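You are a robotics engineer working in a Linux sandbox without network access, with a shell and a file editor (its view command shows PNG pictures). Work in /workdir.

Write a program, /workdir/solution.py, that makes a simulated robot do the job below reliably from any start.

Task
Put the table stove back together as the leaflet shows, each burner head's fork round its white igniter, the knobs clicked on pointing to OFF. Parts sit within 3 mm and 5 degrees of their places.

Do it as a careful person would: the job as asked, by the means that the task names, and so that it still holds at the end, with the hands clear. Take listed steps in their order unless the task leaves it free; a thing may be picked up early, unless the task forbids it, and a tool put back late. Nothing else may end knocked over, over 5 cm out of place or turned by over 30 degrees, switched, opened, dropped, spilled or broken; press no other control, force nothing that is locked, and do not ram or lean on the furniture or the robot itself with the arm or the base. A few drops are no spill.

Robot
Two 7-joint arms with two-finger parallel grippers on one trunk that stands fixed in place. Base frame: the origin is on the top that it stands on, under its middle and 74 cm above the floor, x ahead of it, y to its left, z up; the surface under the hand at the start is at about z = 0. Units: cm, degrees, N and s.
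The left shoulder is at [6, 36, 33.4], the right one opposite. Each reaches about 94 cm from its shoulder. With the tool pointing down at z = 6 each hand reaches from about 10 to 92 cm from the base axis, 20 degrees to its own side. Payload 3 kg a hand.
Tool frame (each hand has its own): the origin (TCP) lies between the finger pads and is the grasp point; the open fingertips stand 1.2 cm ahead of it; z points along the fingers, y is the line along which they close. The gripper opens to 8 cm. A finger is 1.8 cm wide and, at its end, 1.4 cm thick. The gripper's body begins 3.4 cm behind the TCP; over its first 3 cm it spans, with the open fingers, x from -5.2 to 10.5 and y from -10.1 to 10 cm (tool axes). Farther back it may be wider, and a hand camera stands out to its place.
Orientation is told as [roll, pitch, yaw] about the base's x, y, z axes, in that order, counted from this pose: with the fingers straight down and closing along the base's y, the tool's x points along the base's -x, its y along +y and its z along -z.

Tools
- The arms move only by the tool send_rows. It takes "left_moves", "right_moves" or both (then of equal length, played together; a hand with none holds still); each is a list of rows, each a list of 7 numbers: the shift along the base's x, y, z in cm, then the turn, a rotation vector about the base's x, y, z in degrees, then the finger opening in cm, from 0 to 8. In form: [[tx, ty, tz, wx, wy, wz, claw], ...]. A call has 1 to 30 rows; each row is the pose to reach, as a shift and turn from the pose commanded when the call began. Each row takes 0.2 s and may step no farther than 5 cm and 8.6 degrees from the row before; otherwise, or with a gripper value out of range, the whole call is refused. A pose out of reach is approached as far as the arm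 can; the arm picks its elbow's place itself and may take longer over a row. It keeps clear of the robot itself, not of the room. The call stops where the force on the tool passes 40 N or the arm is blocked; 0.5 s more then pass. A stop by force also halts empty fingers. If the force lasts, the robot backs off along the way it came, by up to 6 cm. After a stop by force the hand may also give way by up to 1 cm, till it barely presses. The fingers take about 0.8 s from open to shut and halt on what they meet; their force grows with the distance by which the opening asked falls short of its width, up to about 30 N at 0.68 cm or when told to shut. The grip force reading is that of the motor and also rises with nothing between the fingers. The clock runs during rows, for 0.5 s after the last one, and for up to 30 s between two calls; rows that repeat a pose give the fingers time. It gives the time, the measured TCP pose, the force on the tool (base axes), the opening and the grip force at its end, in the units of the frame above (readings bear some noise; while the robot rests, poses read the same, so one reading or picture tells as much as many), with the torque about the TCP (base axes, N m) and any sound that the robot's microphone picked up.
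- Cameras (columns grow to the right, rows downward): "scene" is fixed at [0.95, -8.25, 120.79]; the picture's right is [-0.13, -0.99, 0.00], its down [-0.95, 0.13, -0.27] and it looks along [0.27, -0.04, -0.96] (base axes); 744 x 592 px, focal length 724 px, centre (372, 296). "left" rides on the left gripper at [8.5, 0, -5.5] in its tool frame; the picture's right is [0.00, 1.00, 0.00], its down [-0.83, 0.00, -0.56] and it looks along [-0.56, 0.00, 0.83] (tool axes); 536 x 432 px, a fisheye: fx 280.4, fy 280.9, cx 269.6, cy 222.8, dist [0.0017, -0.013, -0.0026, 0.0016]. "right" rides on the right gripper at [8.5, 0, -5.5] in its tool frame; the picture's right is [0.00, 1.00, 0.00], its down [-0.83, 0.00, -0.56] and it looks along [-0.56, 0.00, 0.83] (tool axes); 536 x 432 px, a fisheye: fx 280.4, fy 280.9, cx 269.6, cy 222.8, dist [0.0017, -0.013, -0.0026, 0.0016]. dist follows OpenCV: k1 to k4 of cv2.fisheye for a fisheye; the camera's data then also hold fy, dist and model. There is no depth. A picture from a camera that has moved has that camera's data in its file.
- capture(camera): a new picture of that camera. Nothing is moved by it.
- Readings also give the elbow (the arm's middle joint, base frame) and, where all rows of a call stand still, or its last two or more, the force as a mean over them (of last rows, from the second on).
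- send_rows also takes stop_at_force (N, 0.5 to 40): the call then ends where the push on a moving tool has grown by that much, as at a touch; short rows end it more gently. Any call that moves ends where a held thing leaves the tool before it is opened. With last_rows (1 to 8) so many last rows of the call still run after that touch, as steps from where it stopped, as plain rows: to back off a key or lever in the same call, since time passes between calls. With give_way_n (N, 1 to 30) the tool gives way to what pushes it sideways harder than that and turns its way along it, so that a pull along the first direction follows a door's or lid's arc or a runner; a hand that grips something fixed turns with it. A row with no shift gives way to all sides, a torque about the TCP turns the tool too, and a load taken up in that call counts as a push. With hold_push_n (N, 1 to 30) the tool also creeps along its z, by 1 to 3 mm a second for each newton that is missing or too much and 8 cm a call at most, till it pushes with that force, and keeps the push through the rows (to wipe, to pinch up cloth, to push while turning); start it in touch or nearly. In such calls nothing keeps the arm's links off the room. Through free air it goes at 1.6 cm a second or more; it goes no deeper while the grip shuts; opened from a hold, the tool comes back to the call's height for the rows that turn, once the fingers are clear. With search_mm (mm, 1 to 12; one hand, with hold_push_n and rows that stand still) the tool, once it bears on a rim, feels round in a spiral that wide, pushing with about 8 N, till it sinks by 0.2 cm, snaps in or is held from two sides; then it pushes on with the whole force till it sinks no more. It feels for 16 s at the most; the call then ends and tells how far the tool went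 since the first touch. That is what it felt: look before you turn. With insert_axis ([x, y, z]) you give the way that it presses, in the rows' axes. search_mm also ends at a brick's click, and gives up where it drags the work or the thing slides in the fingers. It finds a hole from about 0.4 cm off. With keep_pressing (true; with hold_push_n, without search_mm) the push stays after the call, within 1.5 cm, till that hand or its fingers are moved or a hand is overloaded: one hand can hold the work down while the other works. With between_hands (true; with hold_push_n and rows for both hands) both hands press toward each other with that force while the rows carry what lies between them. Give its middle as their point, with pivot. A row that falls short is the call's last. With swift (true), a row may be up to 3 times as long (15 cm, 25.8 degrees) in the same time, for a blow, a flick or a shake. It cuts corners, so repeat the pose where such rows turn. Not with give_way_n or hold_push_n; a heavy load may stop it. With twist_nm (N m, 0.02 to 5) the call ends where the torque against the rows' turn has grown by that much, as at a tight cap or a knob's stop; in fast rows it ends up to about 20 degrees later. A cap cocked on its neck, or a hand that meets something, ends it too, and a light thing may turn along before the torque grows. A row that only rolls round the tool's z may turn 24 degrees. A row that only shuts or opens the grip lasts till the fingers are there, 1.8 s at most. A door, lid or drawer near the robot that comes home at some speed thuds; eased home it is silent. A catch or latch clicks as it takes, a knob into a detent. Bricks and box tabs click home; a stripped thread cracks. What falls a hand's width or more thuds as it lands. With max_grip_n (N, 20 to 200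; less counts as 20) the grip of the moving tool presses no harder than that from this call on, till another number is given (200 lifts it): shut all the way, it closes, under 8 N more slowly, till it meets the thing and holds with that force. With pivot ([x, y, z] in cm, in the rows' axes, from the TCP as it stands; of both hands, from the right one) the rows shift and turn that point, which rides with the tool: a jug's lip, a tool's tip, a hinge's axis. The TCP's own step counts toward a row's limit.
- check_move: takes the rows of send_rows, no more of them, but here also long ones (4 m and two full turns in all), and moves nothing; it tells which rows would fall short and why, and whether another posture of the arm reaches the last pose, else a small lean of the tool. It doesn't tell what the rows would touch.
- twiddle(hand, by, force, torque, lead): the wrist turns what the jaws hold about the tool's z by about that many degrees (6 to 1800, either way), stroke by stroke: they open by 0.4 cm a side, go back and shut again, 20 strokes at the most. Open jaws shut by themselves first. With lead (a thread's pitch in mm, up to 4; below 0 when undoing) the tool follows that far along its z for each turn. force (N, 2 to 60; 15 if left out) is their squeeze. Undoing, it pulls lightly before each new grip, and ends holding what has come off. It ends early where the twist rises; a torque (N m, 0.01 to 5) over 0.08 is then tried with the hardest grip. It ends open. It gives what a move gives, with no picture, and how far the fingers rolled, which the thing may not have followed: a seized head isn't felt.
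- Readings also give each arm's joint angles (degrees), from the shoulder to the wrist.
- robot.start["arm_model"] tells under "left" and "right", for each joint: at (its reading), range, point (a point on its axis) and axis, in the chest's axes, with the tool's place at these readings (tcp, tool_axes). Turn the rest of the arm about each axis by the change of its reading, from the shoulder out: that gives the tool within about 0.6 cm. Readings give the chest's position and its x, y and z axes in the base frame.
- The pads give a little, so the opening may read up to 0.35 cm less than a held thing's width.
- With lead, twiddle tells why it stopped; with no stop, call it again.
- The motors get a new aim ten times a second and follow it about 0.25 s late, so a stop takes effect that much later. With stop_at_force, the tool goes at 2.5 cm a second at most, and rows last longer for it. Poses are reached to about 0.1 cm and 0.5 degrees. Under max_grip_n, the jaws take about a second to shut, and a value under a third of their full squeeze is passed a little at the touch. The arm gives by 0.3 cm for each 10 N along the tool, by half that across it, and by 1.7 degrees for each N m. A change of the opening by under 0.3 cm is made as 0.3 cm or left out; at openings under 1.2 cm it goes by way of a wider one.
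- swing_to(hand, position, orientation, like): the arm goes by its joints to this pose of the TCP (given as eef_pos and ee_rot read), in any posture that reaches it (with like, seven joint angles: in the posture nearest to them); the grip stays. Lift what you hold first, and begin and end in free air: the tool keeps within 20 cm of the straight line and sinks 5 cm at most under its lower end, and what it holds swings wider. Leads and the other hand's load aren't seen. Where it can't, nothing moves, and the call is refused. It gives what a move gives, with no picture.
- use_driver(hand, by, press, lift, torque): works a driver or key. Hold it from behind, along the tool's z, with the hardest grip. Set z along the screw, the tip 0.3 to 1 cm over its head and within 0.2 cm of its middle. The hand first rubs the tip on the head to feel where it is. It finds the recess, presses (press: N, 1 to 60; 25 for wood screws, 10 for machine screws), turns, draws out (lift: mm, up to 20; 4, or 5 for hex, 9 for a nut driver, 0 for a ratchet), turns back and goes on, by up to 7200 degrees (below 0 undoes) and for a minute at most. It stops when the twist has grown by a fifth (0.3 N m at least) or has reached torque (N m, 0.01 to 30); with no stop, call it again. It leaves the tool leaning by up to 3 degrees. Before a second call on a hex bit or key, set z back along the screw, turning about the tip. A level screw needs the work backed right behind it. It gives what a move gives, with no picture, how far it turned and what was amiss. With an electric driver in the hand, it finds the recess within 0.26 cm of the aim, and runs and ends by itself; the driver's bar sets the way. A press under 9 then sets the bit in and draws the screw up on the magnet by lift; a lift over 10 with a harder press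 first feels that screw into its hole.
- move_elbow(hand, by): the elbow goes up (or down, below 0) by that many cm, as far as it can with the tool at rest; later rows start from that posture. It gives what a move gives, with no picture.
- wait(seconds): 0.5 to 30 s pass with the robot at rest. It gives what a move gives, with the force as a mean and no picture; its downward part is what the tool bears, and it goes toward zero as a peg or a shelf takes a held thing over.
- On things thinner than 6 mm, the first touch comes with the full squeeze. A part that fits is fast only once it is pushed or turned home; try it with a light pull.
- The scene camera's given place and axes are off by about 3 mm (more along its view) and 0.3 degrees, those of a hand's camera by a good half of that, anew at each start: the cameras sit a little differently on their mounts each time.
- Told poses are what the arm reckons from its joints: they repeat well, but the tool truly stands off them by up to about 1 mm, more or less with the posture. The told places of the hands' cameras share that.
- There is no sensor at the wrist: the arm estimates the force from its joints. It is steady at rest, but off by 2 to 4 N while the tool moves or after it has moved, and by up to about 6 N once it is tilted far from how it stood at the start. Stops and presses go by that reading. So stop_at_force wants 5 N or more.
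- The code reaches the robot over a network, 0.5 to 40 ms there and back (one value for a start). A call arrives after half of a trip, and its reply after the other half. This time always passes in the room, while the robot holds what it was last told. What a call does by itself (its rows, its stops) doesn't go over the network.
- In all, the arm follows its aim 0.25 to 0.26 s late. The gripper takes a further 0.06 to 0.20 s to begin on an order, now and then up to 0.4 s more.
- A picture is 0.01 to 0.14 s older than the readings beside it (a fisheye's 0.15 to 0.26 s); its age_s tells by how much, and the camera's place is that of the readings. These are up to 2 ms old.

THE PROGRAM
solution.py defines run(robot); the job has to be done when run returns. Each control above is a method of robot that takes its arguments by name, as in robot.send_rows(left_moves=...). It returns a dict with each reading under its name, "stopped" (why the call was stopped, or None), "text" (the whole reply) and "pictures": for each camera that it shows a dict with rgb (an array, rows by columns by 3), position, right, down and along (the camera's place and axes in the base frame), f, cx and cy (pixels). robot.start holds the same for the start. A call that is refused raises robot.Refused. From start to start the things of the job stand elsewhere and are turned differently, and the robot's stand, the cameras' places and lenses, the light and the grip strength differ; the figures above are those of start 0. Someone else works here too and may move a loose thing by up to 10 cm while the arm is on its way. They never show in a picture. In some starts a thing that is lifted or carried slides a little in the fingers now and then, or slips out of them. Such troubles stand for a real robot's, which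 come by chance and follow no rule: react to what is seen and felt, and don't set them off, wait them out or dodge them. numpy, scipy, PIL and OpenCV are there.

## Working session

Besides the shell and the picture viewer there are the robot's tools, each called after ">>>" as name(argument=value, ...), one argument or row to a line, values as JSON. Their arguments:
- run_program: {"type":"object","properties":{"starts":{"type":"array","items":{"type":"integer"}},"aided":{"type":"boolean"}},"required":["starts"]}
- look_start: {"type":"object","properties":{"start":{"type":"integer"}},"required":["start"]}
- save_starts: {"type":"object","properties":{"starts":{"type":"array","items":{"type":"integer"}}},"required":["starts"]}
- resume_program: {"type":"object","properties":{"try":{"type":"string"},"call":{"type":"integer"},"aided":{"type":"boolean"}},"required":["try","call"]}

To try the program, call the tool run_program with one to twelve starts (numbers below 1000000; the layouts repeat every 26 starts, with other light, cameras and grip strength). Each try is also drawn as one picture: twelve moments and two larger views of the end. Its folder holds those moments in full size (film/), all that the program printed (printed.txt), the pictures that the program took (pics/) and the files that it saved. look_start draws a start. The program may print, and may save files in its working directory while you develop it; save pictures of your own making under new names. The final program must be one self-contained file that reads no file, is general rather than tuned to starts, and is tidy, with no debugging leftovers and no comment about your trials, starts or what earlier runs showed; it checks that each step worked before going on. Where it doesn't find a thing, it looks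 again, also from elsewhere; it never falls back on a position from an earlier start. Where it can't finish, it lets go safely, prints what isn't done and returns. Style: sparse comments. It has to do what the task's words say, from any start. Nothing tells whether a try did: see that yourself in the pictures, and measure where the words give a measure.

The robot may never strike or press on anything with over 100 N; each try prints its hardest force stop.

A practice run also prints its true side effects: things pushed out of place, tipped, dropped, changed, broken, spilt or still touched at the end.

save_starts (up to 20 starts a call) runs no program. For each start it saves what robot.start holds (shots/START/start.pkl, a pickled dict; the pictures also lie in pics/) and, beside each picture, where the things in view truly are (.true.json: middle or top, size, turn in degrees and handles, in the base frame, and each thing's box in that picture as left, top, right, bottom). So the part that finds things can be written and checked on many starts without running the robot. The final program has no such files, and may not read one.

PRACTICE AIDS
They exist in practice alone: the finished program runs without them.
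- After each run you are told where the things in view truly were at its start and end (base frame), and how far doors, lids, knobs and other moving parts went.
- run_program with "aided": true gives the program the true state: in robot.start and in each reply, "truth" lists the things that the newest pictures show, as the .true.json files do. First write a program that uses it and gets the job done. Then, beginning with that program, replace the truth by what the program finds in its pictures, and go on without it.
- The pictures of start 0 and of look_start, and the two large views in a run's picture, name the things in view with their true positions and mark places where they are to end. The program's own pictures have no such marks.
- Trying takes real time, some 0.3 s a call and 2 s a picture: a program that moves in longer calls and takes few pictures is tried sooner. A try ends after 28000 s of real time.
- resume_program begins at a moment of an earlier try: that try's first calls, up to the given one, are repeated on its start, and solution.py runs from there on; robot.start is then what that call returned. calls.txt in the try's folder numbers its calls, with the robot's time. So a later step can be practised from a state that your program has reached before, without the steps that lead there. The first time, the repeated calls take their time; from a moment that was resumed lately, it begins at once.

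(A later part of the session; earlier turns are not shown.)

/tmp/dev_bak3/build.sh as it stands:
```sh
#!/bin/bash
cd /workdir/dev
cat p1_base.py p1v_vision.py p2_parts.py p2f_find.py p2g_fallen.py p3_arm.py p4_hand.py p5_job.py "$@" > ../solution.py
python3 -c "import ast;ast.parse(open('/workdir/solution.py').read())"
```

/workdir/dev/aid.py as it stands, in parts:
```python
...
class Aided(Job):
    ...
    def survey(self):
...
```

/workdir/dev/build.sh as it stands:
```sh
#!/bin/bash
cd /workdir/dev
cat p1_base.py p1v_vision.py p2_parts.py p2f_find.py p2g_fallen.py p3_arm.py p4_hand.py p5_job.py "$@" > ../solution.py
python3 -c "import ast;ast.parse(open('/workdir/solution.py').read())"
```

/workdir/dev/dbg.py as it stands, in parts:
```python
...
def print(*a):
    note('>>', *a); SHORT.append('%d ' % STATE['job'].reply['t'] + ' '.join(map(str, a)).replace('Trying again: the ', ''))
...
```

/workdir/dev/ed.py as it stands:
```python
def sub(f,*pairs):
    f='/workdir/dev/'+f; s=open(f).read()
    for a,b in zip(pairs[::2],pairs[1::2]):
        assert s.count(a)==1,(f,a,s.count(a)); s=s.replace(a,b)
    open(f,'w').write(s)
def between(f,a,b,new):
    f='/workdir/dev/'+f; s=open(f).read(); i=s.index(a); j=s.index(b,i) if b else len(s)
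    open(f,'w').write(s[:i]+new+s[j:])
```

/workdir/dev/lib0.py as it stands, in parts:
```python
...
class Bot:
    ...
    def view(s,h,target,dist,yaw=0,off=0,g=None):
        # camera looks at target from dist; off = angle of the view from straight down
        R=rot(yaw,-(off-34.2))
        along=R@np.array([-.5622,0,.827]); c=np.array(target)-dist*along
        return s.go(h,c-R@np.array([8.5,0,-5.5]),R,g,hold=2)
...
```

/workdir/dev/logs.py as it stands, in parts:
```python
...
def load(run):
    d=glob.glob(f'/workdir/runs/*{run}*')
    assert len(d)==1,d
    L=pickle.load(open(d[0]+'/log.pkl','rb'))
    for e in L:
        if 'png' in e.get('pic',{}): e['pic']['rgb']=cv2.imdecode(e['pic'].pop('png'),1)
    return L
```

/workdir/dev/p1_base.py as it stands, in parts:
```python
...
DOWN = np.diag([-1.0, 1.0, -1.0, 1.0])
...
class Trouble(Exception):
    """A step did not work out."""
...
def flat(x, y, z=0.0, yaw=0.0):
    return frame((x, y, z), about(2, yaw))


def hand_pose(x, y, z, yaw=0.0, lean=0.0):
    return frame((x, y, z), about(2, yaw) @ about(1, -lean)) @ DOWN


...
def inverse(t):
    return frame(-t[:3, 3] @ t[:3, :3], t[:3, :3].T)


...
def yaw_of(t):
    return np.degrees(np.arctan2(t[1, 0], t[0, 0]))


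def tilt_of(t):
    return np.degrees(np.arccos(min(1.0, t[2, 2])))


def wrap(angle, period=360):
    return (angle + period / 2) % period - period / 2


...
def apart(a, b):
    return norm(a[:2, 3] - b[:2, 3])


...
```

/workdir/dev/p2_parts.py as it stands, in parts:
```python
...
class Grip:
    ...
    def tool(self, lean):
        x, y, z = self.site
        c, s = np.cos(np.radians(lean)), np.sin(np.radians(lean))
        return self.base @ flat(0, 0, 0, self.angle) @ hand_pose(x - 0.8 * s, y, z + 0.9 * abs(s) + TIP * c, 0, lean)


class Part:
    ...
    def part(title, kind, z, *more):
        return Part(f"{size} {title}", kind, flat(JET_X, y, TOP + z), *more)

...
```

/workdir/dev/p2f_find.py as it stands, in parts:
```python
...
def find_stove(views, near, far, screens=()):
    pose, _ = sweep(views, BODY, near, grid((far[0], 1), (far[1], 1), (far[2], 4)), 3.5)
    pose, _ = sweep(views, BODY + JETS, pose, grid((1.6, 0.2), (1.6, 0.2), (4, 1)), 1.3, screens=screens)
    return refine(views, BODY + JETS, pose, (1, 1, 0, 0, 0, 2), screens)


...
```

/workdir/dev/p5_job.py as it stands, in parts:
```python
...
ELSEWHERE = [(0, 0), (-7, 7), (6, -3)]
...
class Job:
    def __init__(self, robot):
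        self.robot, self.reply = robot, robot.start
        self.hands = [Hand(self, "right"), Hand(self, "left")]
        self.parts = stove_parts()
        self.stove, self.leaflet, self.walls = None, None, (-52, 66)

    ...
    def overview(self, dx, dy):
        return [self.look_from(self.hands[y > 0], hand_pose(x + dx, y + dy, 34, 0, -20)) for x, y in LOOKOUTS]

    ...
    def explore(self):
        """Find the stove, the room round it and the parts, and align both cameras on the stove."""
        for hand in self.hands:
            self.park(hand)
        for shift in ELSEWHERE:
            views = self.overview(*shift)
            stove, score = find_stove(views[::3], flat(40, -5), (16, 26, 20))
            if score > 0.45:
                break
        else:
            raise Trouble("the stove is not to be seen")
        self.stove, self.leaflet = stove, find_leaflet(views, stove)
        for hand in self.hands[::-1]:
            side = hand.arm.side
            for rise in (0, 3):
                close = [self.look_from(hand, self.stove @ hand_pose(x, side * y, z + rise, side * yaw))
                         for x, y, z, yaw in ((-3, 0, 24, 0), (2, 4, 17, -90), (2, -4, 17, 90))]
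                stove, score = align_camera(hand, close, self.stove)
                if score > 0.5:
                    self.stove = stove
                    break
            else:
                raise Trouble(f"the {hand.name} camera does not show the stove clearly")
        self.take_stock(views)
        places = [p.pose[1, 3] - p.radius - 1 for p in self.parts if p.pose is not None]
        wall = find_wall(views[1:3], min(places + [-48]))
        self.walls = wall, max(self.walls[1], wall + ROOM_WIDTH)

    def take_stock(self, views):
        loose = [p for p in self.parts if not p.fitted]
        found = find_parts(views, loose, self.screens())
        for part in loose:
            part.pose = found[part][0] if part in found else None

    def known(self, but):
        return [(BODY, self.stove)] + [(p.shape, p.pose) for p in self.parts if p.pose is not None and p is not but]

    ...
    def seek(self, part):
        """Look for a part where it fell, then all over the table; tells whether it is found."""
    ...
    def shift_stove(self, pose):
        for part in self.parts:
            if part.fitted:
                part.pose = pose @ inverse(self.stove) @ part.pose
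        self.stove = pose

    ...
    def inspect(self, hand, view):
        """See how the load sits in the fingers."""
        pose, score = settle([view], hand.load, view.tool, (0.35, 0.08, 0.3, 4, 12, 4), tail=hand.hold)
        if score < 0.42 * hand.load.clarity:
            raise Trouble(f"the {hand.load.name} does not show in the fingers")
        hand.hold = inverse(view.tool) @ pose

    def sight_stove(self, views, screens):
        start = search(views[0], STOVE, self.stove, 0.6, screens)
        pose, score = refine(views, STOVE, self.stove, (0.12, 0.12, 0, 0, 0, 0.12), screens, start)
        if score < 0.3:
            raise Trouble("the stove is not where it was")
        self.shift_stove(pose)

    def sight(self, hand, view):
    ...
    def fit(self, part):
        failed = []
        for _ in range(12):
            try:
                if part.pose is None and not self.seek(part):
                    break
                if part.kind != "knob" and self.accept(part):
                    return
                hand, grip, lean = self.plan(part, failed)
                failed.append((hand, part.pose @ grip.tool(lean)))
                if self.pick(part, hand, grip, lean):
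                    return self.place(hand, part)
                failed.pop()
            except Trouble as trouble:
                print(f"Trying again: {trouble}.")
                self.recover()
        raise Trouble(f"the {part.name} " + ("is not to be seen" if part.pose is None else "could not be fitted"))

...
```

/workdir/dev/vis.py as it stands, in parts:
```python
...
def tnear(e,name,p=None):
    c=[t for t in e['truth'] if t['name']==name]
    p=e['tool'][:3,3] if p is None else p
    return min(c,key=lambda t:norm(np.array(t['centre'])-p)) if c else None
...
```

```bash
cd /workdir/dev && sed -n 5,32p ../runs/022_start111/trace.txt | cut -c1-210; echo; sed -n 5,22p ../runs/022_start109/trace.txt | cut -c1-210; grep -n -B12 "FITTED small pan support" ../runs/022_start111/trace.txt | cut -c1-200
```

```text
  59.4 wall -58.0283528231456 leaflet [57.6   2.26]
  59.4 PLAN large drip pan [21.65 37.51  0.  ] right 60 [0.   6.42 0.36] 0 cpu 4.9
  85.6   #12 match large drip pan 0.86 err [-0.01  0.04 -0.  ] yaw -0.2 tilt 0.0/0 true [21.7, 37.6, 0.7]
  87.8   #13 locate 0.80 moved [-0.05  0.05] -0.28
  95.7   #14 inspect large drip pan 0.87 err [-0.11 -0.03 -0.02] yaw -5.7 tilt 24.7/25 true [21.9, 37.6, 13.5] gap 0.15 n 1 col 1.00
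  95.7 >> Trying again: the large drip pan hangs askew.
 108.0 PLAN large drip pan [30.09 44.1   0.  ] right 105 [0.   6.42 0.36] 0 cpu 1.8
 113.6   #15 match large drip pan 0.86 err [-0.11  0.07 -0.  ] yaw 0.3 tilt 0.0/0 true [30.2, 44.0, 0.7]
 115.8   #16 locate 0.07 moved [0.03 0.12] 0.18
 115.8 >> Trying again: the large drip pan is no longer where it was.
 143.7   #17 rims [30.09 44.1 ] [array([28.24, 51.27,  0.65])]
 170.6   #20 unravel large drip pan [28.24 51.27  0.65] 3 0.84 err [-0.    0.01  0.  ] yaw -0.2 tilt 0.0/0 true [28.2, 51.1, 0.7] cpu 25
 170.6 PLAN large drip pan [28.2  51.11  0.  ] left 165 [0.   6.42 0.36] 0 cpu 2.6
 203.1   #23 match large drip pan 0.84 err [0.03 0.04 0.  ] yaw 0.4 tilt 0.0/0 true [28.2, 51.1, 0.7]
 206.6   #24 locate 0.83 moved [-0.04  0.01] -0.28
 214.8   #25 inspect large drip pan 0.83 err [ 0.02 -0.03  0.05] yaw -0.4 tilt 1.1/1 true [28.4, 51.5, 14.1] gap 0.15 n 1 col 1.00
 220.9   #26 inspect large drip pan 0.68 err [ 0.05 -0.06  0.05] yaw -1.5 tilt 0.6/0 true [47.2, 21.0, 13.2] gap 0.15 n 1 col 1.00
 220.9   #26 sight_stove 0.84 moved [ 0.05 -0.  ] -0.10
 224.4   #27 inspect large drip pan 0.75 err [ 0.03 -0.07  0.03] yaw 0.8 tilt 1.0/0 true [45.2, 13.2, 9.2] gap 0.15 n 1 col 1.00
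 230.1      send_rows left [43.59  7.07  7.53] F [-0.6, 0.3, -1.4] gap 0.13 | the force on the tool changed by as much as was asked; the commanded p | []
 230.1   high 0.13
 234.2   #28 sight_stove 0.80 moved [-0.01 -0.01] -0.09
 234.2   #28 verify large drip pan 0.74 err [ 0.07  0.   -0.01] yaw 0.4 tilt 0.5/0 true [45.2, 13.2, 6.7] gap 1.63 n 1 col 1.00
 234.2 FITTED large drip pan [-0.    0.04] 0.3
 234.2 PLAN small drip pan [ 20.37 -30.87   0.  ] left 315 [ 0.   -5.12  0.36] 0 cpu 3.8
 243.2   #29 match small drip pan 0.81 err [ 0.05  0.09 -0.  ] yaw 0.2 tilt 0.0/0 true [20.4, -30.9, 0.7]
 245.6   #30 locate 0.79 moved [0.02 0.01] -0.10
 253.5   #31 inspect small drip pan 0.78 err [ 0.09  0.05 -0.01] yaw -2.2 tilt 1.4/1 true [20.4, -30.8, 14.1] gap 0.32 n 1 col 1.00

  60.4 wall -57.87636494358502 leaflet [57.97  1.67]
  60.4 PLAN large drip pan [21.02 33.69  0.  ] right 255 [0.   6.42 0.36] 0 cpu 5.5
  90.8   #12 match large drip pan 0.82 err [ 0.05 -0.   -0.  ] yaw -0.1 tilt 0.0/0 true [21.0, 33.7, 0.7]
  93.2   #13 locate 0.75 moved [ 0.   -0.03] -0.10
 101.3   #14 inspect large drip pan 0.78 err [-0.18  0.23 -0.18] yaw 0.4 tilt 29.4/30 true [21.8, 33.6, 13.6] gap 0.14 n 1 col 1.00
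 101.3 >> Trying again: the large drip pan hangs askew.
 112.5 PLAN large drip pan [28.07 37.98  0.  ] right 150 [ 0.   -6.42  0.36] 0 cpu 2.1
 120.1   #15 match large drip pan 0.87 err [-0.04 -0.02  0.  ] yaw -0.4 tilt 0.0/0 true [28.1, 37.7, 0.7]
 122.4   #16 locate 0.82 moved [ 0.   -0.02] -0.03
 130.3   #17 inspect large drip pan 0.72 err [-0.03 -0.02  0.07] yaw 0.1 tilt 1.1/1 true [27.8, 37.5, 14.0] gap 0.14 n 1 col 1.00
 136.1   #18 inspect large drip pan 0.71 err [-0.01 -0.03  0.05] yaw 1.7 tilt 0.3/0 true [40.8, 5.3, 13.2] gap 0.14 n 1 col 1.00
 136.1   #18 sight_stove 0.82 moved [-0.01  0.02] 0.00
 139.6   #19 inspect large drip pan 0.77 err [0.02 0.04 0.05] yaw -0.4 tilt 0.7/1 true [44.8, 12.2, 9.2] gap 0.14 n 1 col 1.00
 145.5      send_rows right [48.05 17.82  7.6 ] F [-1.0, -0.6, -0.9] gap 0.14 | the force on the tool changed by as much as was asked; the commanded p | []
 145.5   high 0.06
 149.6   #20 sight_stove 0.73 moved [-0.01 -0.04] -0.02
 149.6   #20 verify large drip pan 0.67 err [ 0.   -0.03 -0.  ] yaw -0.5 tilt 0.4/0 true [44.8, 12.2, 6.7] gap 1.63 n 1 col 1.00
 149.6 FITTED large drip pan [-0.02 -0.05] 0.4
142- 727.0 FITTED large pan support [-0.04  0.05] -0.3
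143- 727.0 PLAN small pan support [ 51.32 -32.88   0.  ] right 135 [-3.7  0.   3.4] 0 cpu 0.4
144- 734.0   #93 match small pan support 0.77 err [ 0.01  0.03 -0.  ] yaw 0.3 tilt 0.0/0 true [51.4, -32.9, 2.6]
145- 737.2   #94 locate 0.81 moved [-0.03 -0.02] 0.10
146- 745.9   #95 inspect small pan support 0.76 err [ 0.01  0.04 -0.  ] yaw 0.5 tilt 0.2/0 true [51.4, -32.9, 16.1] gap 0.59 n 1 col 1.00
147- 749.1   #96 inspect small pan support 0.65 err [-0.02  0.04  0.02] yaw 0.5 tilt 0.3/0 true [45.4, -6.9, 15.1] gap 0.59 n 1 col 1.00
148- 749.1   #96 sight_stove 0.90 moved [-0.03  0.01] 0.02
149- 751.9   #97 inspect small pan support 0.70 err [0.01 0.   0.01] yaw 0.1 tilt 0.1/0 true [45.3, -6.8, 11.2] gap 0.59 n 1 col 1.00
150- 757.5      send_rows right [48.09 -9.44 10.59] F [-0.2, -0.5, -3.3] gap 0.59 | the force on the tool changed by as much as was asked; the commanded p | []
151- 757.5   high 0.01
152- 761.5   #98 sight_stove 0.84 moved [-0.01  0.  ] 0.00
153- 761.5   #98 verify small pan support 0.70 err [-0.04 -0.02 -0.04] yaw -0.4 tilt 0.3/0 true [45.5, -6.8, 8.6] gap 1.6 n 1 col 1.00
154: 761.5 FITTED small pan support [ 0.11 -0.  ] 0.2
```

```bash
cd /workdir/dev && ls ../runs/022_start111 && cat > fin.py <<'E'
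import sys,glob,collections,pickle,numpy as np
np.set_printoptions(precision=2,suppress=True,linewidth=200)
D=collections.defaultdict(list)
for d in sum([sorted(glob.glob(f'/workdir/runs/{p}*')) for p in sys.argv[1:]],[]):
    L=pickle.load(open(d+'/log.pkl','rb')); last={}
    for e in L:
        for t in e['truth']:
            if e['hold'] is None and (t['centre'][2]>6.5 or 'stove' in t['name']): last[t['name'],t['name']=='gas knob' and t['centre'][1]>last.get(('table stove',False),t)['centre'][1]]=t
    s=last['table stove',False]; a=np.radians(s['yaw']+90); R=np.array([[np.cos(a),-np.sin(a)],[np.sin(a),np.cos(a)]])
    for (n,side),t in last.items():
        if 'stove' in n or 'leaflet' in n: continue
        p=(np.array(t['centre'][:2])-s['centre'][:2])@R+(0.75,0)
        seat=(-8,3.6*np.sign(p[1])) if 'knob' in n else (2+.65*('head' in n),9.7 if 'large' in n else -10.3)
        if np.hypot(*(p-seat))<1: D[n].append([*(p-seat),(t['yaw']-s['yaw']+45)%90-45])
for k,v in D.items():
    a=np.array(v); print(k,len(a),'mean',a.mean(0),'sd',a.std(0),'max',np.sort(np.hypot(a[:,0],a[:,1]))[-3:],abs(a[:,2]).max())
E
python3 fin.py 014 016 022
```

```text
calls.txt
film
film.png
log.pkl
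pics
printed.txt
solution.py
trace.txt
large drip pan 36 mean [0.03 0.02 0.28] sd [0.08 0.06 0.65] max [0.17 0.19 0.19] 3.0
small drip pan 36 mean [-0.    0.02  0.  ] sd [0.09 0.07 0.58] max [0.18 0.22 0.26] 1.0
large burner head 36 mean [ 0.03 -0.01 -0.28] sd [0.06 0.05 0.73] max [0.14 0.17 0.17] 2.0
small burner head 36 mean [ 0.01 -0.   -0.03] sd [0.08 0.05 0.69] max [0.16 0.16 0.17] 2.0
large flame crown 36 mean [ 0.02 -0.03  5.22] sd [ 0.11  0.1  21.69] max [0.19 0.24 0.64] 40.0
small flame crown 34 mean [-0.01  0.   -3.06] sd [ 0.1   0.07 28.29] max [0.21 0.22 0.25] 44.0
large burner cap 33 mean [ 0.03 -0.01  7.12] sd [ 0.09  0.06 22.53] max [0.18 0.19 0.24] 42.0
small burner cap 33 mean [-0.02 -0.01 -0.27] sd [ 0.1   0.08 22.66] max [0.21 0.26 0.26] 41.0
large pan support 33 mean [ 0.05  0.02 -0.12] sd [0.08 0.06 0.33] max [0.17 0.17 0.25] 1.0
small pan support 33 mean [ 0.06  0.   -0.06] sd [0.09 0.07 0.42] max [0.2  0.25 0.25] 1.0
coffee pot ring 33 mean [ 0.05 -0.02  0.12] sd [ 0.09  0.08 29.34] max [0.25 0.25 0.27] 45.0
gas knob 63 mean [0.01 0.01 0.  ] sd [0.05 0.07 1.2 ] max [0.13 0.13 0.16] 3.0
```

```bash
cd /workdir/dev && cat > /tmp/k1.py <<'E'
exec(open('/workdir/dev/vis.py').read())
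import glob
for d in sorted(glob.glob('/workdir/runs/022*')):
    L=pickle.load(open(d+'/log.pkl','rb')); out=[]
    for i,e in enumerate(L):
        if e['part']=='gas knob' and e['hold'] is not None and e['gap']<1.5 and L[i+1]['hold'] is None and 'verify' in L[i+1]['tag']:
            t=tnear(e,'gas knob'); y=e['tool'][:3,1]; ty=np.degrees(np.arctan2(y[1],y[0]))
            est=yaw_of(e['tool']@e['hold']); f=tnear(L[i+1],'gas knob'); s=tnear(L[i+1],'table stove')
            ty2=np.degrees(np.arctan2(*L[i+1]['tool'][1::-1,1]))
            out.append('%s true-tool %.1f est-tool %.1f | tool@end-stove %.1f final-stove %.0f lean %.0f'%(e['cam'][0],wrap(t['yaw']-ty,180),wrap(est+90-ty,180),wrap(ty2-s['yaw'],180),wrap(f['yaw']-s['yaw']),tilt_of(e['tool']@DOWN)))
    print(d[-8:],' || '.join(out))
E
python3 /tmp/k1.py
```

```text
start102 r true-tool -0.3 est-tool -1.7 | tool@end-stove 1.3 final-stove 1 lean 2 || l true-tool -0.4 est-tool 1.1 | tool@end-stove -2.0 final-stove -2 lean 1
start107 l true-tool -0.5 est-tool 0.8 | tool@end-stove -0.9 final-stove -1 lean 0 || l true-tool -0.2 est-tool -1.4 | tool@end-stove 2.0 final-stove 2 lean 14
start109 r true-tool -0.2 est-tool 1.0 | tool@end-stove -0.8 final-stove -1 lean 0 || l true-tool 0.7 est-tool -1.0 | tool@end-stove 1.2 final-stove 1 lean 1
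start111 r true-tool 0.4 est-tool 1.5 | tool@end-stove -0.5 final-stove -1 lean 0 || l true-tool 0.7 est-tool 1.4 | tool@end-stove -1.2 final-stove -1 lean 1
start115 l true-tool -0.0 est-tool -0.8 | tool@end-stove 1.5 final-stove 1 lean 1 || r true-tool -0.2 est-tool -0.2 | tool@end-stove 0.0 final-stove 0 lean 45
start117 l true-tool -0.0 est-tool -0.9 | tool@end-stove 0.9 final-stove 1 lean 13 || l true-tool -0.3 est-tool -1.0 | tool@end-stove 0.7 final-stove 1 lean 0
start119 r true-tool 0.4 est-tool -1.1 | tool@end-stove 1.1 final-stove 1 lean 2 || l true-tool -0.3 est-tool 1.2 | tool@end-stove -1.6 final-stove -2 lean 1
_start95 l true-tool 0.3 est-tool 1.8 | tool@end-stove -2.5 final-stove -3 lean 1 || r true-tool 0.6 est-tool 0.9 | tool@end-stove -1.1 final-stove -1 lean 1
_start96 l true-tool -0.5 est-tool -0.2 | tool@end-stove 1.8 final-stove 2 lean 0 || r true-tool -0.1 est-tool -1.7 | tool@end-stove 2.1 final-stove 2 lean 2
_start97 r true-tool 0.2 est-tool 1.1 | tool@end-stove -0.7 final-stove -1 lean 1 || r true-tool -0.0 est-tool -0.7 | tool@end-stove 1.2 final-stove 1 lean 13
_start98 r true-tool -0.2 est-tool -1.4 | tool@end-stove 2.4 final-stove 2 lean 3 || r true-tool 0.7 est-tool 1.0 | tool@end-stove -0.5 final-stove 0 lean 27
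_start99 r true-tool -0.1 est-tool -1.6 | tool@end-stove -0.1 final-stove 0 lean 16 || l true-tool -0.2 est-tool -1.5 | tool@end-stove 0.1 final-stove 0 lean 1
```

```bash
cd /workdir/dev && python3 - <<'E'
from ed import *
sub('p5_job.py',
'''        hand.hold = inverse(view.tool) @ pose

''','''        hand.hold = inverse(view.tool) @ pose
        if hand.load.kind == "knob" and hand.gap < 1.5:  # the pads keep the fin in line
            hand.hold = hand.hold @ flat(0, 0, 0, -wrap(np.degrees(np.arctan2(*hand.hold[1, :2])), 180))

''',
'''        if score < 0.3:
            raise Trouble("the stove is not where it was")
''','''        if score < 0.3:
            self.astray = True
            raise Trouble("the stove is not where it was")
''',
"self.stove, self.leaflet, self.walls = None, None, (-52, 66)","self.stove, self.leaflet, self.walls, self.astray = None, None, (-52, 66), False",
'''            views = self.overview(*shift)
            stove, score = find_stove(views[::3], self.stove, (11, 11, 16))
            if score > 0.45 and apart(stove, self.stove) > 1:
                self.shift_stove(stove)
            self.take_stock(views)
''','''            views = self.survey(shift)
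''',
'''    def known(self, but):''','''    def survey(self, shift):
        """Look over the table anew, for the stove and the loose parts."""
        views = self.overview(*shift)
        stove, score = find_stove(views[::3], self.stove, (11, 11, 16))
        if score > 0.45 and apart(stove, self.stove) > 0.6:
            self.shift_stove(stove)
        self.astray = False
        self.take_stock(views)
        return views

    def known(self, but):''',
'''                if part.pose is None and not self.seek(part):
''','''                if self.astray:
                    self.survey(ELSEWHERE[0])
                if part.pose is None and not self.seek(part):
''')
E
python3 - <<'E'
exec(open('/workdir/dev/p1_base.py').read())
for base in (0,180):
  for lean in (0,30):
    tool=hand_pose(0,0,2,base,lean); hold=inverse(tool)@flat(0,0,0,2.0)
    h=hold@flat(0,0,0,-wrap(np.degrees(np.arctan2(*hold[1,:2])),180)); print(yaw_of(tool@h))
E
./build.sh dbg.py
```

```text
1.23944558149644e-16
1.2394455814964398e-16
2.6348329290767986e-16
2.634832929076791e-16
```

>>> run_program(
  starts=[130,131,132,134,136,138,139,140,142,144,146,152],
  aided=true,
)

```text
start 130: the program ran to its end; ended at 991 s after 549 calls; force stops 0; side effects: none; picture: runs/023_start130/film.png
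truly, at the start (base frame, cm): table stove middle [42.4, -6.1, 4.0], turned -92.0 degrees; large drip pan middle [12.2, 17.1, 0.7], turned -132.0 degrees; large burner head middle [38.6, 41.6, 0.9], turned -65.0 degrees; large flame crown middle [45.0, -39.8, 0.6], turned -4.0 degrees; large burner cap middle [52.0, 36.7, 0.7], turned 11.0 degrees; large pan support middle [52.7, 23.4, 2.6], turned -174.0 degrees; small drip pan middle [28.1, -51.1, 0.7], turned 109.0 degrees; small burner head middle [57.1, -61.2, 0.9], turned 167.0 degrees; small flame crown middle [22.6, -20.2, 0.6], turned 88.0 degrees; small burner cap middle [49.0, -29.8, 0.7], turned 84.0 degrees; small pan support middle [63.3, -38.6, 2.6], turned -4.0 degrees; coffee pot ring middle [23.0, -29.6, 0.6], turned -96.0 degrees; gas knob middle [12.2, -12.2, 1.4], turned 127.0 degrees; gas knob middle [37.0, -36.2, 1.4], turned 57.0 degrees; leaflet middle [67.2, -7.9, 13.3], turned -91.0 degrees
truly, at the end (base frame, cm): table stove middle [42.4, -6.1, 4.0], turned -92.0 degrees; large drip pan middle [43.9, 3.5, 6.7], turned -92.0 degrees; large burner head middle [44.6, 3.6, 7.2], turned -92.0 degrees; large flame crown middle [44.0, 3.6, 8.2], turned 114.0 degrees; large burner cap middle [44.0, 3.7, 8.9], turned -21.0 degrees; large pan support middle [44.0, 3.6, 8.6], turned 88.0 degrees; small drip pan middle [43.3, -16.4, 6.7], turned -91.0 degrees; small burner head middle [43.9, -16.4, 7.2], turned -92.0 degrees; small flame crown middle [43.2, -16.3, 8.2], turned 101.0 degrees; small burner cap middle [43.2, -16.4, 8.9], turned 113.0 degrees; small pan support middle [43.3, -16.4, 8.6], turned -2.0 degrees; coffee pot ring middle [43.3, -16.4, 11.1], turned -99.0 degrees;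 gas knob middle [33.8, -2.1, 7.5], turned -92.0 degrees; gas knob middle [33.5, -9.3, 7.5], turned -92.0 degrees
438 small pan support slipped out of the fingers. | 739 gas knob slipped out of the fingers. | 845 gas knob has to be taken another way. | 990 The stove is together.

start 131: the program ran to its end; ended at 655 s after 434 calls; force stops 0; side effects: none; picture: runs/023_start131/film.png
truly, at the start (base frame, cm): table stove middle [41.8, 2.0, 4.0], turned -90.0 degrees; large drip pan middle [28.9, 33.3, 0.7], turned 108.0 degrees; large burner head middle [28.2, 52.2, 0.9], turned 56.0 degrees; large flame crown middle [24.3, -2.2, 0.6], turned -178.0 degrees; large burner cap middle [47.1, 53.0, 0.7], turned -171.0 degrees; large pan support middle [50.4, 34.7, 2.6], turned -104.0 degrees; small drip pan middle [29.9, -27.9, 0.7], turned -122.0 degrees; small burner head middle [36.5, -51.2, 0.9], turned 96.0 degrees; small flame crown middle [14.1, 9.2, 0.6], turned 151.0 degrees; small burner cap middle [38.9, -43.0, 0.7], turned -84.0 degrees; small pan support middle [54.4, -35.9, 2.6], turned 112.0 degrees; coffee pot ring middle [12.4, -7.0, 0.6], turned 160.0 degrees; gas knob middle [22.4, 14.9, 1.4], turned -124.0 degrees; gas knob middle [17.7, -16.6, 1.4], turned -20.0 degrees; leaflet middle [65.8, -0.7, 13.3], turned -88.0 degrees
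truly, at the end (base frame, cm): table stove middle [41.8, 2.0, 4.0], turned -90.0 degrees; large drip pan middle [43.0, 11.7, 6.7], turned -90.0 degrees; large burner head middle [43.7, 11.7, 7.2], turned -90.0 degrees; large flame crown middle [43.0, 11.7, 8.2], turned 137.0 degrees; large burner cap middle [43.0, 11.7, 8.9], turned -51.0 degrees; large pan support middle [43.0, 11.7, 8.6], turned -90.0 degrees; small drip pan middle [43.0, -8.3, 6.7], turned -90.0 degrees; small burner head middle [43.6, -8.3, 7.2], turned -89.0 degrees; small flame crown middle [43.1, -8.3, 8.2], turned 76.0 degrees; small burner cap middle [43.1, -8.4, 8.9], turned 6.0 degrees; small pan support middle [43.0, -8.3, 8.6], turned -180.0 degrees; coffee pot ring middle [43.0, -8.2, 11.1], turned -110.0 degrees; gas knob middle [33.0, 5.6, 7.5], turned -90.0 degrees; gas knob middle [33.0, -1.6, 7.5], turned -90.0 degrees
235 small burner head has to be taken another way. | 654 The stove is together.

start 132: the program ran to its end; ended at 754 s after 515 calls; force stops 0; side effects: none; picture: runs/023_start132/film.png
truly, at the start (base frame, cm): table stove middle [41.8, 2.0, 4.0], turned -90.0 degrees; large drip pan middle [21.6, 34.4, 0.7], turned -126.0 degrees; large burner head middle [37.1, 54.4, 0.9], turned 49.0 degrees; large flame crown middle [14.6, -16.7, 0.6], turned -91.0 degrees; large burner cap middle [52.7, 48.5, 0.7], turned 17.0 degrees; large pan support middle [41.3, 33.0, 2.6], turned -89.0 degrees; small drip pan middle [31.9, -33.4, 0.7], turned -13.0 degrees; small burner head middle [43.6, -21.6, 0.9], turned 78.0 degrees; small flame crown middle [16.2, 12.8, 0.6], turned 117.0 degrees; small burner cap middle [57.9, -43.0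, 0.7], turned 137.0 degrees; small pan support middle [61.0, -30.0, 2.6], turned 2.0 degrees; coffee pot ring middle [24.4, -7.4, 0.6], turned 87.0 degrees; gas knob middle [23.0, 10.4, 1.4], turned 58.0 degrees; gas knob middle [29.7, -22.6, 1.4], turned -57.0 degrees; leaflet middle [66.1, 6.0, 13.3], turned -88.0 degrees
truly, at the end (base frame, cm): table stove middle [41.8, 2.0, 4.0], turned -90.0 degrees; large drip pan middle [43.0, 11.7, 6.7], turned -93.0 degrees; large burner head middle [43.6, 11.7, 7.2], turned -90.0 degrees; large flame crown middle [42.9, 11.7, 8.2], turned 14.0 degrees; large burner cap middle [43.0, 11.7, 8.9], turned -103.0 degrees; large pan support middle [43.0, 11.8, 8.6], turned -180.0 degrees; small drip pan middle [43.0, -8.3, 6.7], turned -90.0 degrees; small burner head middle [43.7, -8.4, 7.2], turned -90.0 degrees; small flame crown middle [42.9, -8.4, 8.2], turned 57.0 degrees; small burner cap middle [42.9, -8.3, 8.9], turned 168.0 degrees; small pan support middle [43.0, -8.3, 8.6], turned 180.0 degrees; coffee pot ring middle [43.0, -8.3, 11.1], turned 105.0 degrees; gas knob middle [33.0, 5.6, 7.5], turned -90.0 degrees; gas knob middle [33.0, -1.6, 7.5], turned -90.0 degrees
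225 small burner head has to be taken another way. | 430 small burner cap is no longer where it was. | 481 small burner cap slipped out of the fingers. | 753 The stove is together.

start 134: the program ran to its end; ended at 692 s after 454 calls; force stops 0; side effects: none; picture: runs/023_start134/film.png
truly, at the start (base frame, cm): table stove middle [43.3, -0.3, 4.0], turned -88.0 degrees; large drip pan middle [21.2, 32.9, 0.7], turned -170.0 degrees; large burner head middle [47.2, 49.8, 0.9], turned 83.0 degrees; large flame crown middle [17.7, -18.6, 0.6], turned 62.0 degrees; large burner cap middle [58.6, 44.9, 0.7], turned -115.0 degrees; large pan support middle [46.2, 31.2, 2.6], turned 175.0 degrees; small drip pan middle [34.1, -31.7, 0.7], turned 6.0 degrees; small burner head middle [33.4, -43.9, 0.9], turned -4.0 degrees; small flame crown middle [17.1, 18.8, 0.6], turned 174.0 degrees; small burner cap middle [50.8, -49.0, 0.7], turned -62.0 degrees; small pan support middle [49.6, -33.9, 2.6], turned -12.0 degrees; coffee pot ring middle [19.1, 7.2, 0.6], turned -29.0 degrees; gas knob middle [15.6, -7.4, 1.4], turned -17.0 degrees; gas knob middle [26.1, -15.5, 1.4], turned -59.0 degrees; leaflet middle [67.6, 0.0, 13.3], turned -90.0 degrees
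truly, at the end (base frame, cm): table stove middle [43.3, -0.3, 4.0], turned -88.0 degrees; large drip pan middle [44.3, 9.4, 6.7], turned -88.0 degrees; large burner head middle [45.0, 9.4, 7.2], turned -89.0 degrees; large flame crown middle [44.3, 9.4, 8.2], turned 123.0 degrees; large burner cap middle [44.3, 9.4, 8.9], turned 154.0 degrees; large pan support middle [44.4, 9.5, 8.6], turned -89.0 degrees; small drip pan middle [44.8, -10.6, 6.7], turned -88.0 degrees; small burner head middle [45.5, -10.6, 7.2], turned -88.0 degrees; small flame crown middle [44.9, -10.7, 8.2], turned 130.0 degrees; small burner cap middle [44.8, -10.6, 8.9], turned -16.0 degrees; small pan support middle [45.0, -10.5, 8.6], turned 92.0 degrees; coffee pot ring middle [45.0, -10.5, 11.1], turned -103.0 degrees; gas knob middle [34.7, -4.2, 7.5], turned -89.0 degrees; gas knob middle [34.5, 3.0, 7.5], turned -89.0 degrees
104 large drip pan hangs askew. | refused | 376 large burner cap is no longer where it was. | 691 The stove is together.

start 136: the program ran to its end; ended at 620 s after 421 calls; force stops 0; side effects: none; picture: runs/023_start136/film.png
truly, at the start (base frame, cm): table stove middle [41.9, 2.7, 4.0], turned -93.0 degrees; large drip pan middle [29.0, 32.5, 0.7], turned -160.0 degrees; large burner head middle [31.6, 50.7, 0.9], turned -58.0 degrees; large flame crown middle [14.4, -8.3, 0.6], turned 76.0 degrees; large burner cap middle [49.7, 46.7, 0.7], turned -91.0 degrees; large pan support middle [46.9, 32.5, 2.6], turned -90.0 degrees; small drip pan middle [10.0, -19.5, 0.7], turned -176.0 degrees; small burner head middle [36.7, -44.5, 0.9], turned 126.0 degrees; small flame crown middle [22.5, 16.6, 0.6], turned 51.0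 degrees; small burner cap middle [40.6, -27.9, 0.7], turned 31.0 degrees; small pan support middle [60.9, -28.7, 2.6], turned -97.0 degrees; coffee pot ring middle [12.5, 2.7, 0.6], turned -27.0 degrees; gas knob middle [25.0, -1.8, 1.4], turned 73.0 degrees; gas knob middle [25.5, -20.7, 1.4], turned -79.0 degrees; leaflet middle [66.1, 1.9, 13.3], turned -90.0 degrees
truly, at the end (base frame, cm): table stove middle [41.9, 2.7, 4.0], turned -93.0 degrees; large drip pan middle [43.7, 12.3, 6.7], turned -93.0 degrees; large burner head middle [44.3, 12.3, 7.2], turned -94.0 degrees; large flame crown middle [43.7, 12.4, 8.2], turned -123.0 degrees; large burner cap middle [43.8, 12.3, 8.9], turned 131.0 degrees; large pan support middle [43.8, 12.2, 8.6], turned 177.0 degrees; small drip pan middle [42.7, -7.7, 6.7], turned -94.0 degrees; small burner head middle [43.3, -7.8, 7.2], turned -93.0 degrees; small flame crown middle [42.6, -7.7, 8.2], turned 33.0 degrees; small burner cap middle [42.6, -7.8, 8.9], turned 43.0 degrees; small pan support middle [42.7, -7.6, 8.6], turned 87.0 degrees; coffee pot ring middle [42.7, -7.6, 11.1], turned -76.0 degrees; gas knob middle [33.0, -0.5, 7.5], turned -93.0 degrees; gas knob middle [33.4, 6.7, 7.5], turned -94.0 degrees
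619 The stove is together.

start 138: the program ran to its end; ended at 666 s after 446 calls; force stops 0; side effects: none; picture: runs/023_start138/film.png
truly, at the start (base frame, cm): table stove middle [43.7, -9.3, 4.0], turned -90.0 degrees; large drip pan middle [9.7, 21.0, 0.7], turned 14.0 degrees; large burner head middle [28.6, 44.2, 0.9], turned 91.0 degrees; large flame crown middle [25.3, -6.0, 0.6], turned -29.0 degrees; large burner cap middle [55.1, 40.9, 0.7], turned -23.0 degrees; large pan support middle [43.3, 21.3, 2.6], turned -67.0 degrees; small drip pan middle [22.7, -39.6, 0.7], turned -69.0 degrees; small burner head middle [37.4, -38.4, 0.9], turned -19.0 degrees; small flame crown middle [8.8, -11.3, 0.6], turned -58.0 degrees; small burner cap middle [48.7, -51.6, 0.7], turned -166.0 degrees; small pan support middle [48.6, -40.9, 2.6], turned 1.0 degrees; coffee pot ring middle [23.2, 7.4, 0.6], turned 102.0 degrees; gas knob middle [17.4, -4.4, 1.4], turned 76.0 degrees; gas knob middle [11.1, -18.3, 1.4], turned 133.0 degrees; leaflet middle [67.4, -8.0, 13.3], turned -90.0 degrees
truly, at the end (base frame, cm): table stove middle [43.7, -9.3, 4.0], turned -90.0 degrees; large drip pan middle [44.9, 0.5, 6.7], turned -90.0 degrees; large burner head middle [45.5, 0.5, 7.2], turned -90.0 degrees; large flame crown middle [44.9, 0.4, 8.2], turned -14.0 degrees; large burner cap middle [44.9, 0.4, 8.9], turned -69.0 degrees; large pan support middle [44.9, 0.5, 8.6], turned -180.0 degrees; small drip pan middle [45.0, -19.6, 6.7], turned -90.0 degrees; small burner head middle [45.6, -19.5, 7.2], turned -90.0 degrees; small flame crown middle [45.0, -19.6, 8.2], turned 18.0 degrees; small burner cap middle [45.0, -19.6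, 8.9], turned -91.0 degrees; small pan support middle [45.1, -19.6, 8.6], turned 90.0 degrees; coffee pot ring middle [45.1, -19.6, 11.1], turned 163.0 degrees; gas knob middle [35.0, -12.9, 7.5], turned -90.0 degrees; gas knob middle [34.9, -5.7, 7.5], turned -90.0 degrees
refused | 436 large pan support is no longer where it was. | 666 The stove is together.

start 139: the program ran to its end; ended at 754 s after 470 calls; force stops 0; side effects: none; picture: runs/023_start139/film.png
truly, at the start (base frame, cm): table stove middle [36.5, 4.0, 4.0], turned -90.0 degrees; large drip pan middle [17.3, 52.5, 0.7], turned -54.0 degrees; large burner head middle [38.4, 57.0, 0.9], turned -176.0 degrees; large flame crown middle [18.3, -6.8, 0.6], turned 65.0 degrees; large burner cap middle [55.7, 42.6, 0.7], turned -70.0 degrees; large pan support middle [41.7, 36.5, 2.6], turned -92.0 degrees; small drip pan middle [28.4, -23.8, 0.7], turned -162.0 degrees; small burner head middle [32.8, -38.2, 0.9], turned 36.0 degrees; small flame crown middle [19.9, 9.0, 0.6], turned -147.0 degrees; small burner cap middle [44.9, -39.4, 0.7], turned 98.0 degrees; small pan support middle [47.9, -26.4, 2.6], turned -74.0 degrees; coffee pot ring middle [19.0, 26.8, 0.6], turned 82.0 degrees; gas knob middle [7.6, 17.5, 1.4], turned 90.0 degrees; gas knob middle [17.2, 19.2, 1.4], turned -84.0 degrees; leaflet middle [59.7, 4.7, 13.3], turned -90.0 degrees
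truly, at the end (base frame, cm): table stove middle [36.5, 4.0, 4.0], turned -90.0 degrees; large drip pan middle [37.7, 13.7, 6.7], turned -90.0 degrees; large burner head middle [38.4, 13.7, 7.2], turned -90.0 degrees; large flame crown middle [37.8, 13.7, 8.2], turned -70.0 degrees; large burner cap middle [37.8, 13.7, 8.9], turned -96.0 degrees; large pan support middle [37.8, 13.6, 8.6], turned 90.0 degrees; small drip pan middle [37.8, -6.4, 6.7], turned -90.0 degrees; small burner head middle [38.5, -6.4, 7.2], turned -90.0 degrees; small flame crown middle [37.9, -6.4, 8.2], turned 108.0 degrees; small burner cap middle [37.9, -6.3, 8.9], turned 174.0 degrees; small pan support middle [37.9, -6.3, 8.6], turned 0.0 degrees; coffee pot ring middle [38.0, -6.3, 11.1], turned 82.0 degrees; gas knob middle [27.7, 7.6, 7.5], turned -90.0 degrees; gas knob middle [27.8, 0.4, 7.5], turned -90.0 degrees
refused | 363 large burner cap is no longer where it was. | 666 gas knob has to be taken another way. | 753 The stove is together.

start 140: the program ran to its end; ended at 704 s after 481 calls; force stops 0; side effects: none; picture: runs/023_start140/film.png
truly, at the start (base frame, cm): table stove middle [43.3, -18.8, 4.0], turned -87.0 degrees; large drip pan middle [26.8, 16.2, 0.7], turned 168.0 degrees; large burner head middle [36.1, 30.8, 0.9], turned 127.0 degrees; large flame crown middle [23.8, -12.4, 0.6], turned -67.0 degrees; large burner cap middle [39.5, 18.7, 0.7], turned -173.0 degrees; large pan support middle [53.9, 15.4, 2.6], turned -104.0 degrees; small drip pan middle [18.2, -57.8, 0.7], turned -178.0 degrees; small burner head middle [29.5, -66.3, 0.9], turned 162.0 degrees; small flame crown middle [14.3, -11.2, 0.6], turned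 22.0 degrees; small burner cap middle [24.1, -44.3, 0.7], turned -80.0 degrees; small pan support middle [45.2, -49.8, 2.6], turned -84.0 degrees; coffee pot ring middle [22.5, -27.9, 0.6], turned 85.0 degrees; gas knob middle [20.1, -3.2, 1.4], turned 157.0 degrees; gas knob middle [30.5, -52.2, 1.4], turned 174.0 degrees; leaflet middle [67.4, -18.0, 13.3], turned -90.0 degrees
truly, at the end (base frame, cm): table stove middle [43.3, -18.8, 4.0], turned -87.0 degrees; large drip pan middle [44.1, -8.9, 6.7], turned -87.0 degrees; large burner head middle [44.7, -9.0, 7.2], turned -87.0 degrees; large flame crown middle [44.0, -9.0, 8.2], turned -49.0 degrees; large burner cap middle [44.1, -9.0, 8.9], turned 100.0 degrees; large pan support middle [44.1, -9.0, 8.6], turned -87.0 degrees; small drip pan middle [45.0, -28.9, 6.7], turned -87.0 degrees; small burner head middle [45.8, -29.0, 7.2], turned -88.0 degrees; small flame crown middle [45.1, -29.0, 8.2], turned 104.0 degrees; small burner cap middle [45.1, -29.0, 8.9], turned -92.0 degrees; small pan support middle [45.1, -29.0, 8.6], turned 3.0 degrees; coffee pot ring middle [45.2, -29.0, 11.1], turned 137.0 degrees; gas knob middle [34.8, -22.8, 7.5], turned -87.0 degrees; gas knob middle [34.4, -15.6, 7.5], turned -87.0 degrees
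221 large burner head does not go home. | 704 The stove is together.

start 142: the program ran to its end; ended at 721 s after 454 calls; force stops 0; side effects: none; picture: runs/023_start142/film.png
truly, at the start (base frame, cm): table stove middle [41.7, -8.0, 4.0], turned -90.0 degrees; large drip pan middle [18.8, 25.8, 0.7], turned 176.0 degrees; large burner head middle [36.0, 44.9, 0.9], turned 65.0 degrees; large flame crown middle [23.0, -18.7, 0.6], turned 102.0 degrees; large burner cap middle [47.6, 42.7, 0.7], turned -134.0 degrees; large pan support middle [54.9, 24.9, 2.6], turned -109.0 degrees; small drip pan middle [24.9, -36.6, 0.7], turned -39.0 degrees; small burner head middle [39.4, -41.6, 0.9], turned -180.0 degrees; small flame crown middle [8.6, -14.4, 0.6], turned -150.0 degrees; small burner cap middle [20.3, -56.3, 0.7], turned -74.0 degrees; small pan support middle [55.9, -58.8, 2.6], turned 91.0 degrees; coffee pot ring middle [17.9, 10.8, 0.6], turned 27.0 degrees; gas knob middle [41.5, 16.5, 1.4], turned -22.0 degrees; gas knob middle [16.1, -24.4, 1.4], turned 2.0 degrees; leaflet middle [66.1, -8.5, 13.3], turned -90.0 degrees
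truly, at the end (base frame, cm): table stove middle [41.7, -8.0, 4.0], turned -90.0 degrees; large drip pan middle [43.0, 1.7, 6.7], turned -90.0 degrees; large burner head middle [43.7, 1.7, 7.2], turned -90.0 degrees; large flame crown middle [43.1, 1.6, 8.2], turned 132.0 degrees; large burner cap middle [43.0, 1.6, 8.9], turned 165.0 degrees; large pan support middle [43.0, 1.7, 8.6], turned 180.0 degrees; small drip pan middle [43.0, -18.3, 6.7], turned -90.0 degrees; small burner head middle [43.6, -18.3, 7.2], turned -90.0 degrees; small flame crown middle [43.0, -18.3, 8.2], turned -75.0 degrees; small burner cap middle [42.9, -18.3, 8.9], turned -44.0 degrees; small pan support middle [43.0, -18.3, 8.6], turned 90.0 degrees; coffee pot ring middle [43.0, -18.3, 11.1], turned 116.0 degrees; gas knob middle [33.0, -11.6, 7.5], turned -90.0 degrees; gas knob middle [33.0, -4.4, 7.5], turned -90.0 degrees
632 gas knob has to be taken another way. | 720 The stove is together.

start 144: the program ran to its end; ended at 934 s after 536 calls; force stops 0; side effects: none; picture: runs/023_start144/film.png
truly, at the start (base frame, cm): table stove middle [41.8, -7.8, 4.0], turned -91.0 degrees; large drip pan middle [30.2, 28.5, 0.7], turned -60.0 degrees; large burner head middle [37.2, 42.6, 0.9], turned 107.0 degrees; large flame crown middle [24.1, 10.8, 0.6], turned -158.0 degrees; large burner cap middle [47.0, 39.5, 0.7], turned -28.0 degrees; large pan support middle [49.4, 24.9, 2.6], turned -82.0 degrees; small drip pan middle [25.7, -38.1, 0.7], turned -161.0 degrees; small burner head middle [51.2, -35.4, 0.9], turned 106.0 degrees; small flame crown middle [6.8, -15.1, 0.6], turned -38.0 degrees; small burner cap middle [31.8, -50.9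, 0.7], turned -165.0 degrees; small pan support middle [45.5, -53.6, 2.6], turned 91.0 degrees; coffee pot ring middle [16.7, -8.2, 0.6], turned 58.0 degrees; gas knob middle [26.0, -12.0, 1.4], turned -103.0 degrees; gas knob middle [52.0, -42.6, 1.4], turned 44.0 degrees; leaflet middle [67.0, -7.4, 13.3], turned -88.0 degrees
truly, at the end (base frame, cm): table stove middle [41.8, -7.8, 4.0], turned -91.0 degrees; large drip pan middle [43.3, 1.9, 6.7], turned -91.0 degrees; large burner head middle [43.9, 1.9, 7.2], turned -91.0 degrees; large flame crown middle [43.3, 2.0, 8.2], turned -170.0 degrees; large burner cap middle [43.3, 1.9, 8.9], turned -59.0 degrees; large pan support middle [43.2, 1.9, 8.6], turned 179.0 degrees; small drip pan middle [42.9, -18.2, 6.7], turned -90.0 degrees; small burner head middle [43.5, -18.1, 7.2], turned -91.0 degrees; small flame crown middle [42.9, -18.1, 8.2], turned 6.0 degrees; small burner cap middle [42.9, -18.1, 8.9], turned -31.0 degrees; small pan support middle [42.9, -18.1, 8.6], turned -91.0 degrees; coffee pot ring middle [43.0, -18.1, 11.1], turned 133.0 degrees; gas knob middle [33.1, -4.0, 7.5], turned -91.0 degrees; gas knob middle [33.0, -11.2, 7.5], turned -92.0 degrees
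316 small flame crown slipped out of the fingers. | 599 large burner cap slipped out of the fingers. | 934 The stove is together.

start 146: the program ran to its end; ended at 883 s after 525 calls; force stops 0; side effects: none; picture: runs/023_start146/film.png
truly, at the start (base frame, cm): table stove middle [44.1, 0.3, 4.0], turned -90.0 degrees; large drip pan middle [26.7, 38.1, 0.7], turned 37.0 degrees; large burner head middle [44.8, 45.6, 0.9], turned -20.0 degrees; large flame crown middle [26.4, -16.4, 0.6], turned 86.0 degrees; large burner cap middle [53.3, 48.7, 0.7], turned -93.0 degrees; large pan support middle [47.1, 29.1, 2.6], turned -86.0 degrees; small drip pan middle [23.0, -27.8, 0.7], turned -10.0 degrees; small burner head middle [52.9, -51.2, 0.9], turned 60.0 degrees; small flame crown middle [27.2, 23.1, 0.6], turned 155.0 degrees; small burner cap middle [47.3, -43.1, 0.7], turned 31.0 degrees; small pan support middle [45.5, -30.3, 2.6], turned -98.0 degrees; coffee pot ring middle [14.4, -1.0, 0.6], turned -154.0 degrees; gas knob middle [24.8, 1.1, 1.4], turned 171.0 degrees; gas knob middle [24.5, -5.7, 1.4], turned 92.0 degrees; leaflet middle [67.4, 3.6, 13.3], turned -89.0 degrees
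truly, at the end (base frame, cm): table stove middle [44.1, 0.3, 4.0], turned -90.0 degrees; large drip pan middle [45.3, 10.1, 6.7], turned -90.0 degrees; large burner head middle [46.0, 10.0, 7.2], turned -90.0 degrees; large flame crown middle [45.3, 9.9, 8.2], turned 116.0 degrees; large burner cap middle [45.3, 9.9, 8.9], turned -153.0 degrees; large pan support middle [45.3, 10.0, 8.6], turned -180.0 degrees; small drip pan middle [45.5, -10.0, 6.7], turned -89.0 degrees; small burner head middle [46.1, -10.0, 7.2], turned -91.0 degrees; small flame crown middle [45.4, -10.1, 8.2], turned 125.0 degrees; small burner cap middle [45.5, -10.1, 8.9], turned -84.0 degrees; small pan support middle [45.5, -10.0, 8.6], turned -90.0 degrees; coffee pot ring middle [45.4, -10.0, 11.1], turned 12.0 degrees; gas knob middle [35.4, -3.4, 7.5], turned -90.0 degrees; gas knob middle [35.3, 3.8, 7.5], turned -90.0 degrees
234 small burner head slipped out of the fingers. | 480 small burner cap slipped out of the fingers. | 565 small burner cap has to be taken another way. | 882 The stove is together.

start 152: the program ran to its end; ended at 815 s after 530 calls; force stops 0; side effects: none; picture: runs/023_start152/film.png
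truly, at the start (base frame, cm): table stove middle [40.5, 0.2, 4.0], turned -92.0 degrees; large drip pan middle [32.9, 46.0, 0.7], turned -174.0 degrees; large burner head middle [6.0, 16.6, 0.9], turned 38.0 degrees; large flame crown middle [13.6, -3.8, 0.6], turned -129.0 degrees; large burner cap middle [46.3, 54.3, 0.7], turned -75.0 degrees; large pan support middle [54.4, 37.3, 2.6], turned -29.0 degrees; small drip pan middle [37.4, -28.0, 0.7], turned 0.0 degrees; small burner head middle [42.6, -38.7, 0.9], turned -113.0 degrees; small flame crown middle [39.3, 29.9, 0.6], turned -66.0 degrees; small burner cap middle [29.2, -40.5, 0.7], turned 19.0 degrees; small pan support middle [59.4, -34.6, 2.6], turned -46.0 degrees; coffee pot ring middle [18.6, 14.2, 0.6], turned -9.0 degrees; gas knob middle [20.5, 26.7, 1.4], turned -18.0 degrees; gas knob middle [20.2, -30.8, 1.4], turned -89.0 degrees; leaflet middle [67.3, 2.9, 13.3], turned -89.0 degrees
truly, at the end (base frame, cm): table stove middle [40.5, 0.2, 4.0], turned -92.0 degrees; large drip pan middle [42.1, 9.9, 6.7], turned -92.0 degrees; large burner head middle [42.7, 9.8, 7.2], turned -92.0 degrees; large flame crown middle [42.0, 9.9, 8.2], turned 125.0 degrees; large burner cap middle [42.1, 9.9, 8.9], turned 117.0 degrees; large pan support middle [42.2, 9.8, 8.6], turned -92.0 degrees; small drip pan middle [41.4, -10.1, 6.7], turned -92.0 degrees; small burner head middle [42.2, -10.2, 7.2], turned -92.0 degrees; small flame crown middle [41.6, -10.2, 8.2], turned -39.0 degrees; small burner cap middle [41.7, -10.2, 8.9], turned -72.0 degrees; small pan support middle [41.5, -10.1, 8.6], turned -91.0 degrees; coffee pot ring middle [41.5, -10.1, 11.1], turned 4.0 degrees; gas knob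 middle [31.7, -3.1, 7.5], turned -92.0 degrees; gas knob middle [31.9, 4.1, 7.5], turned -92.0 degrees
refused | 426 large burner cap does not go home. | 671 gas knob has to be taken another way. | 815 The stove is together.
```

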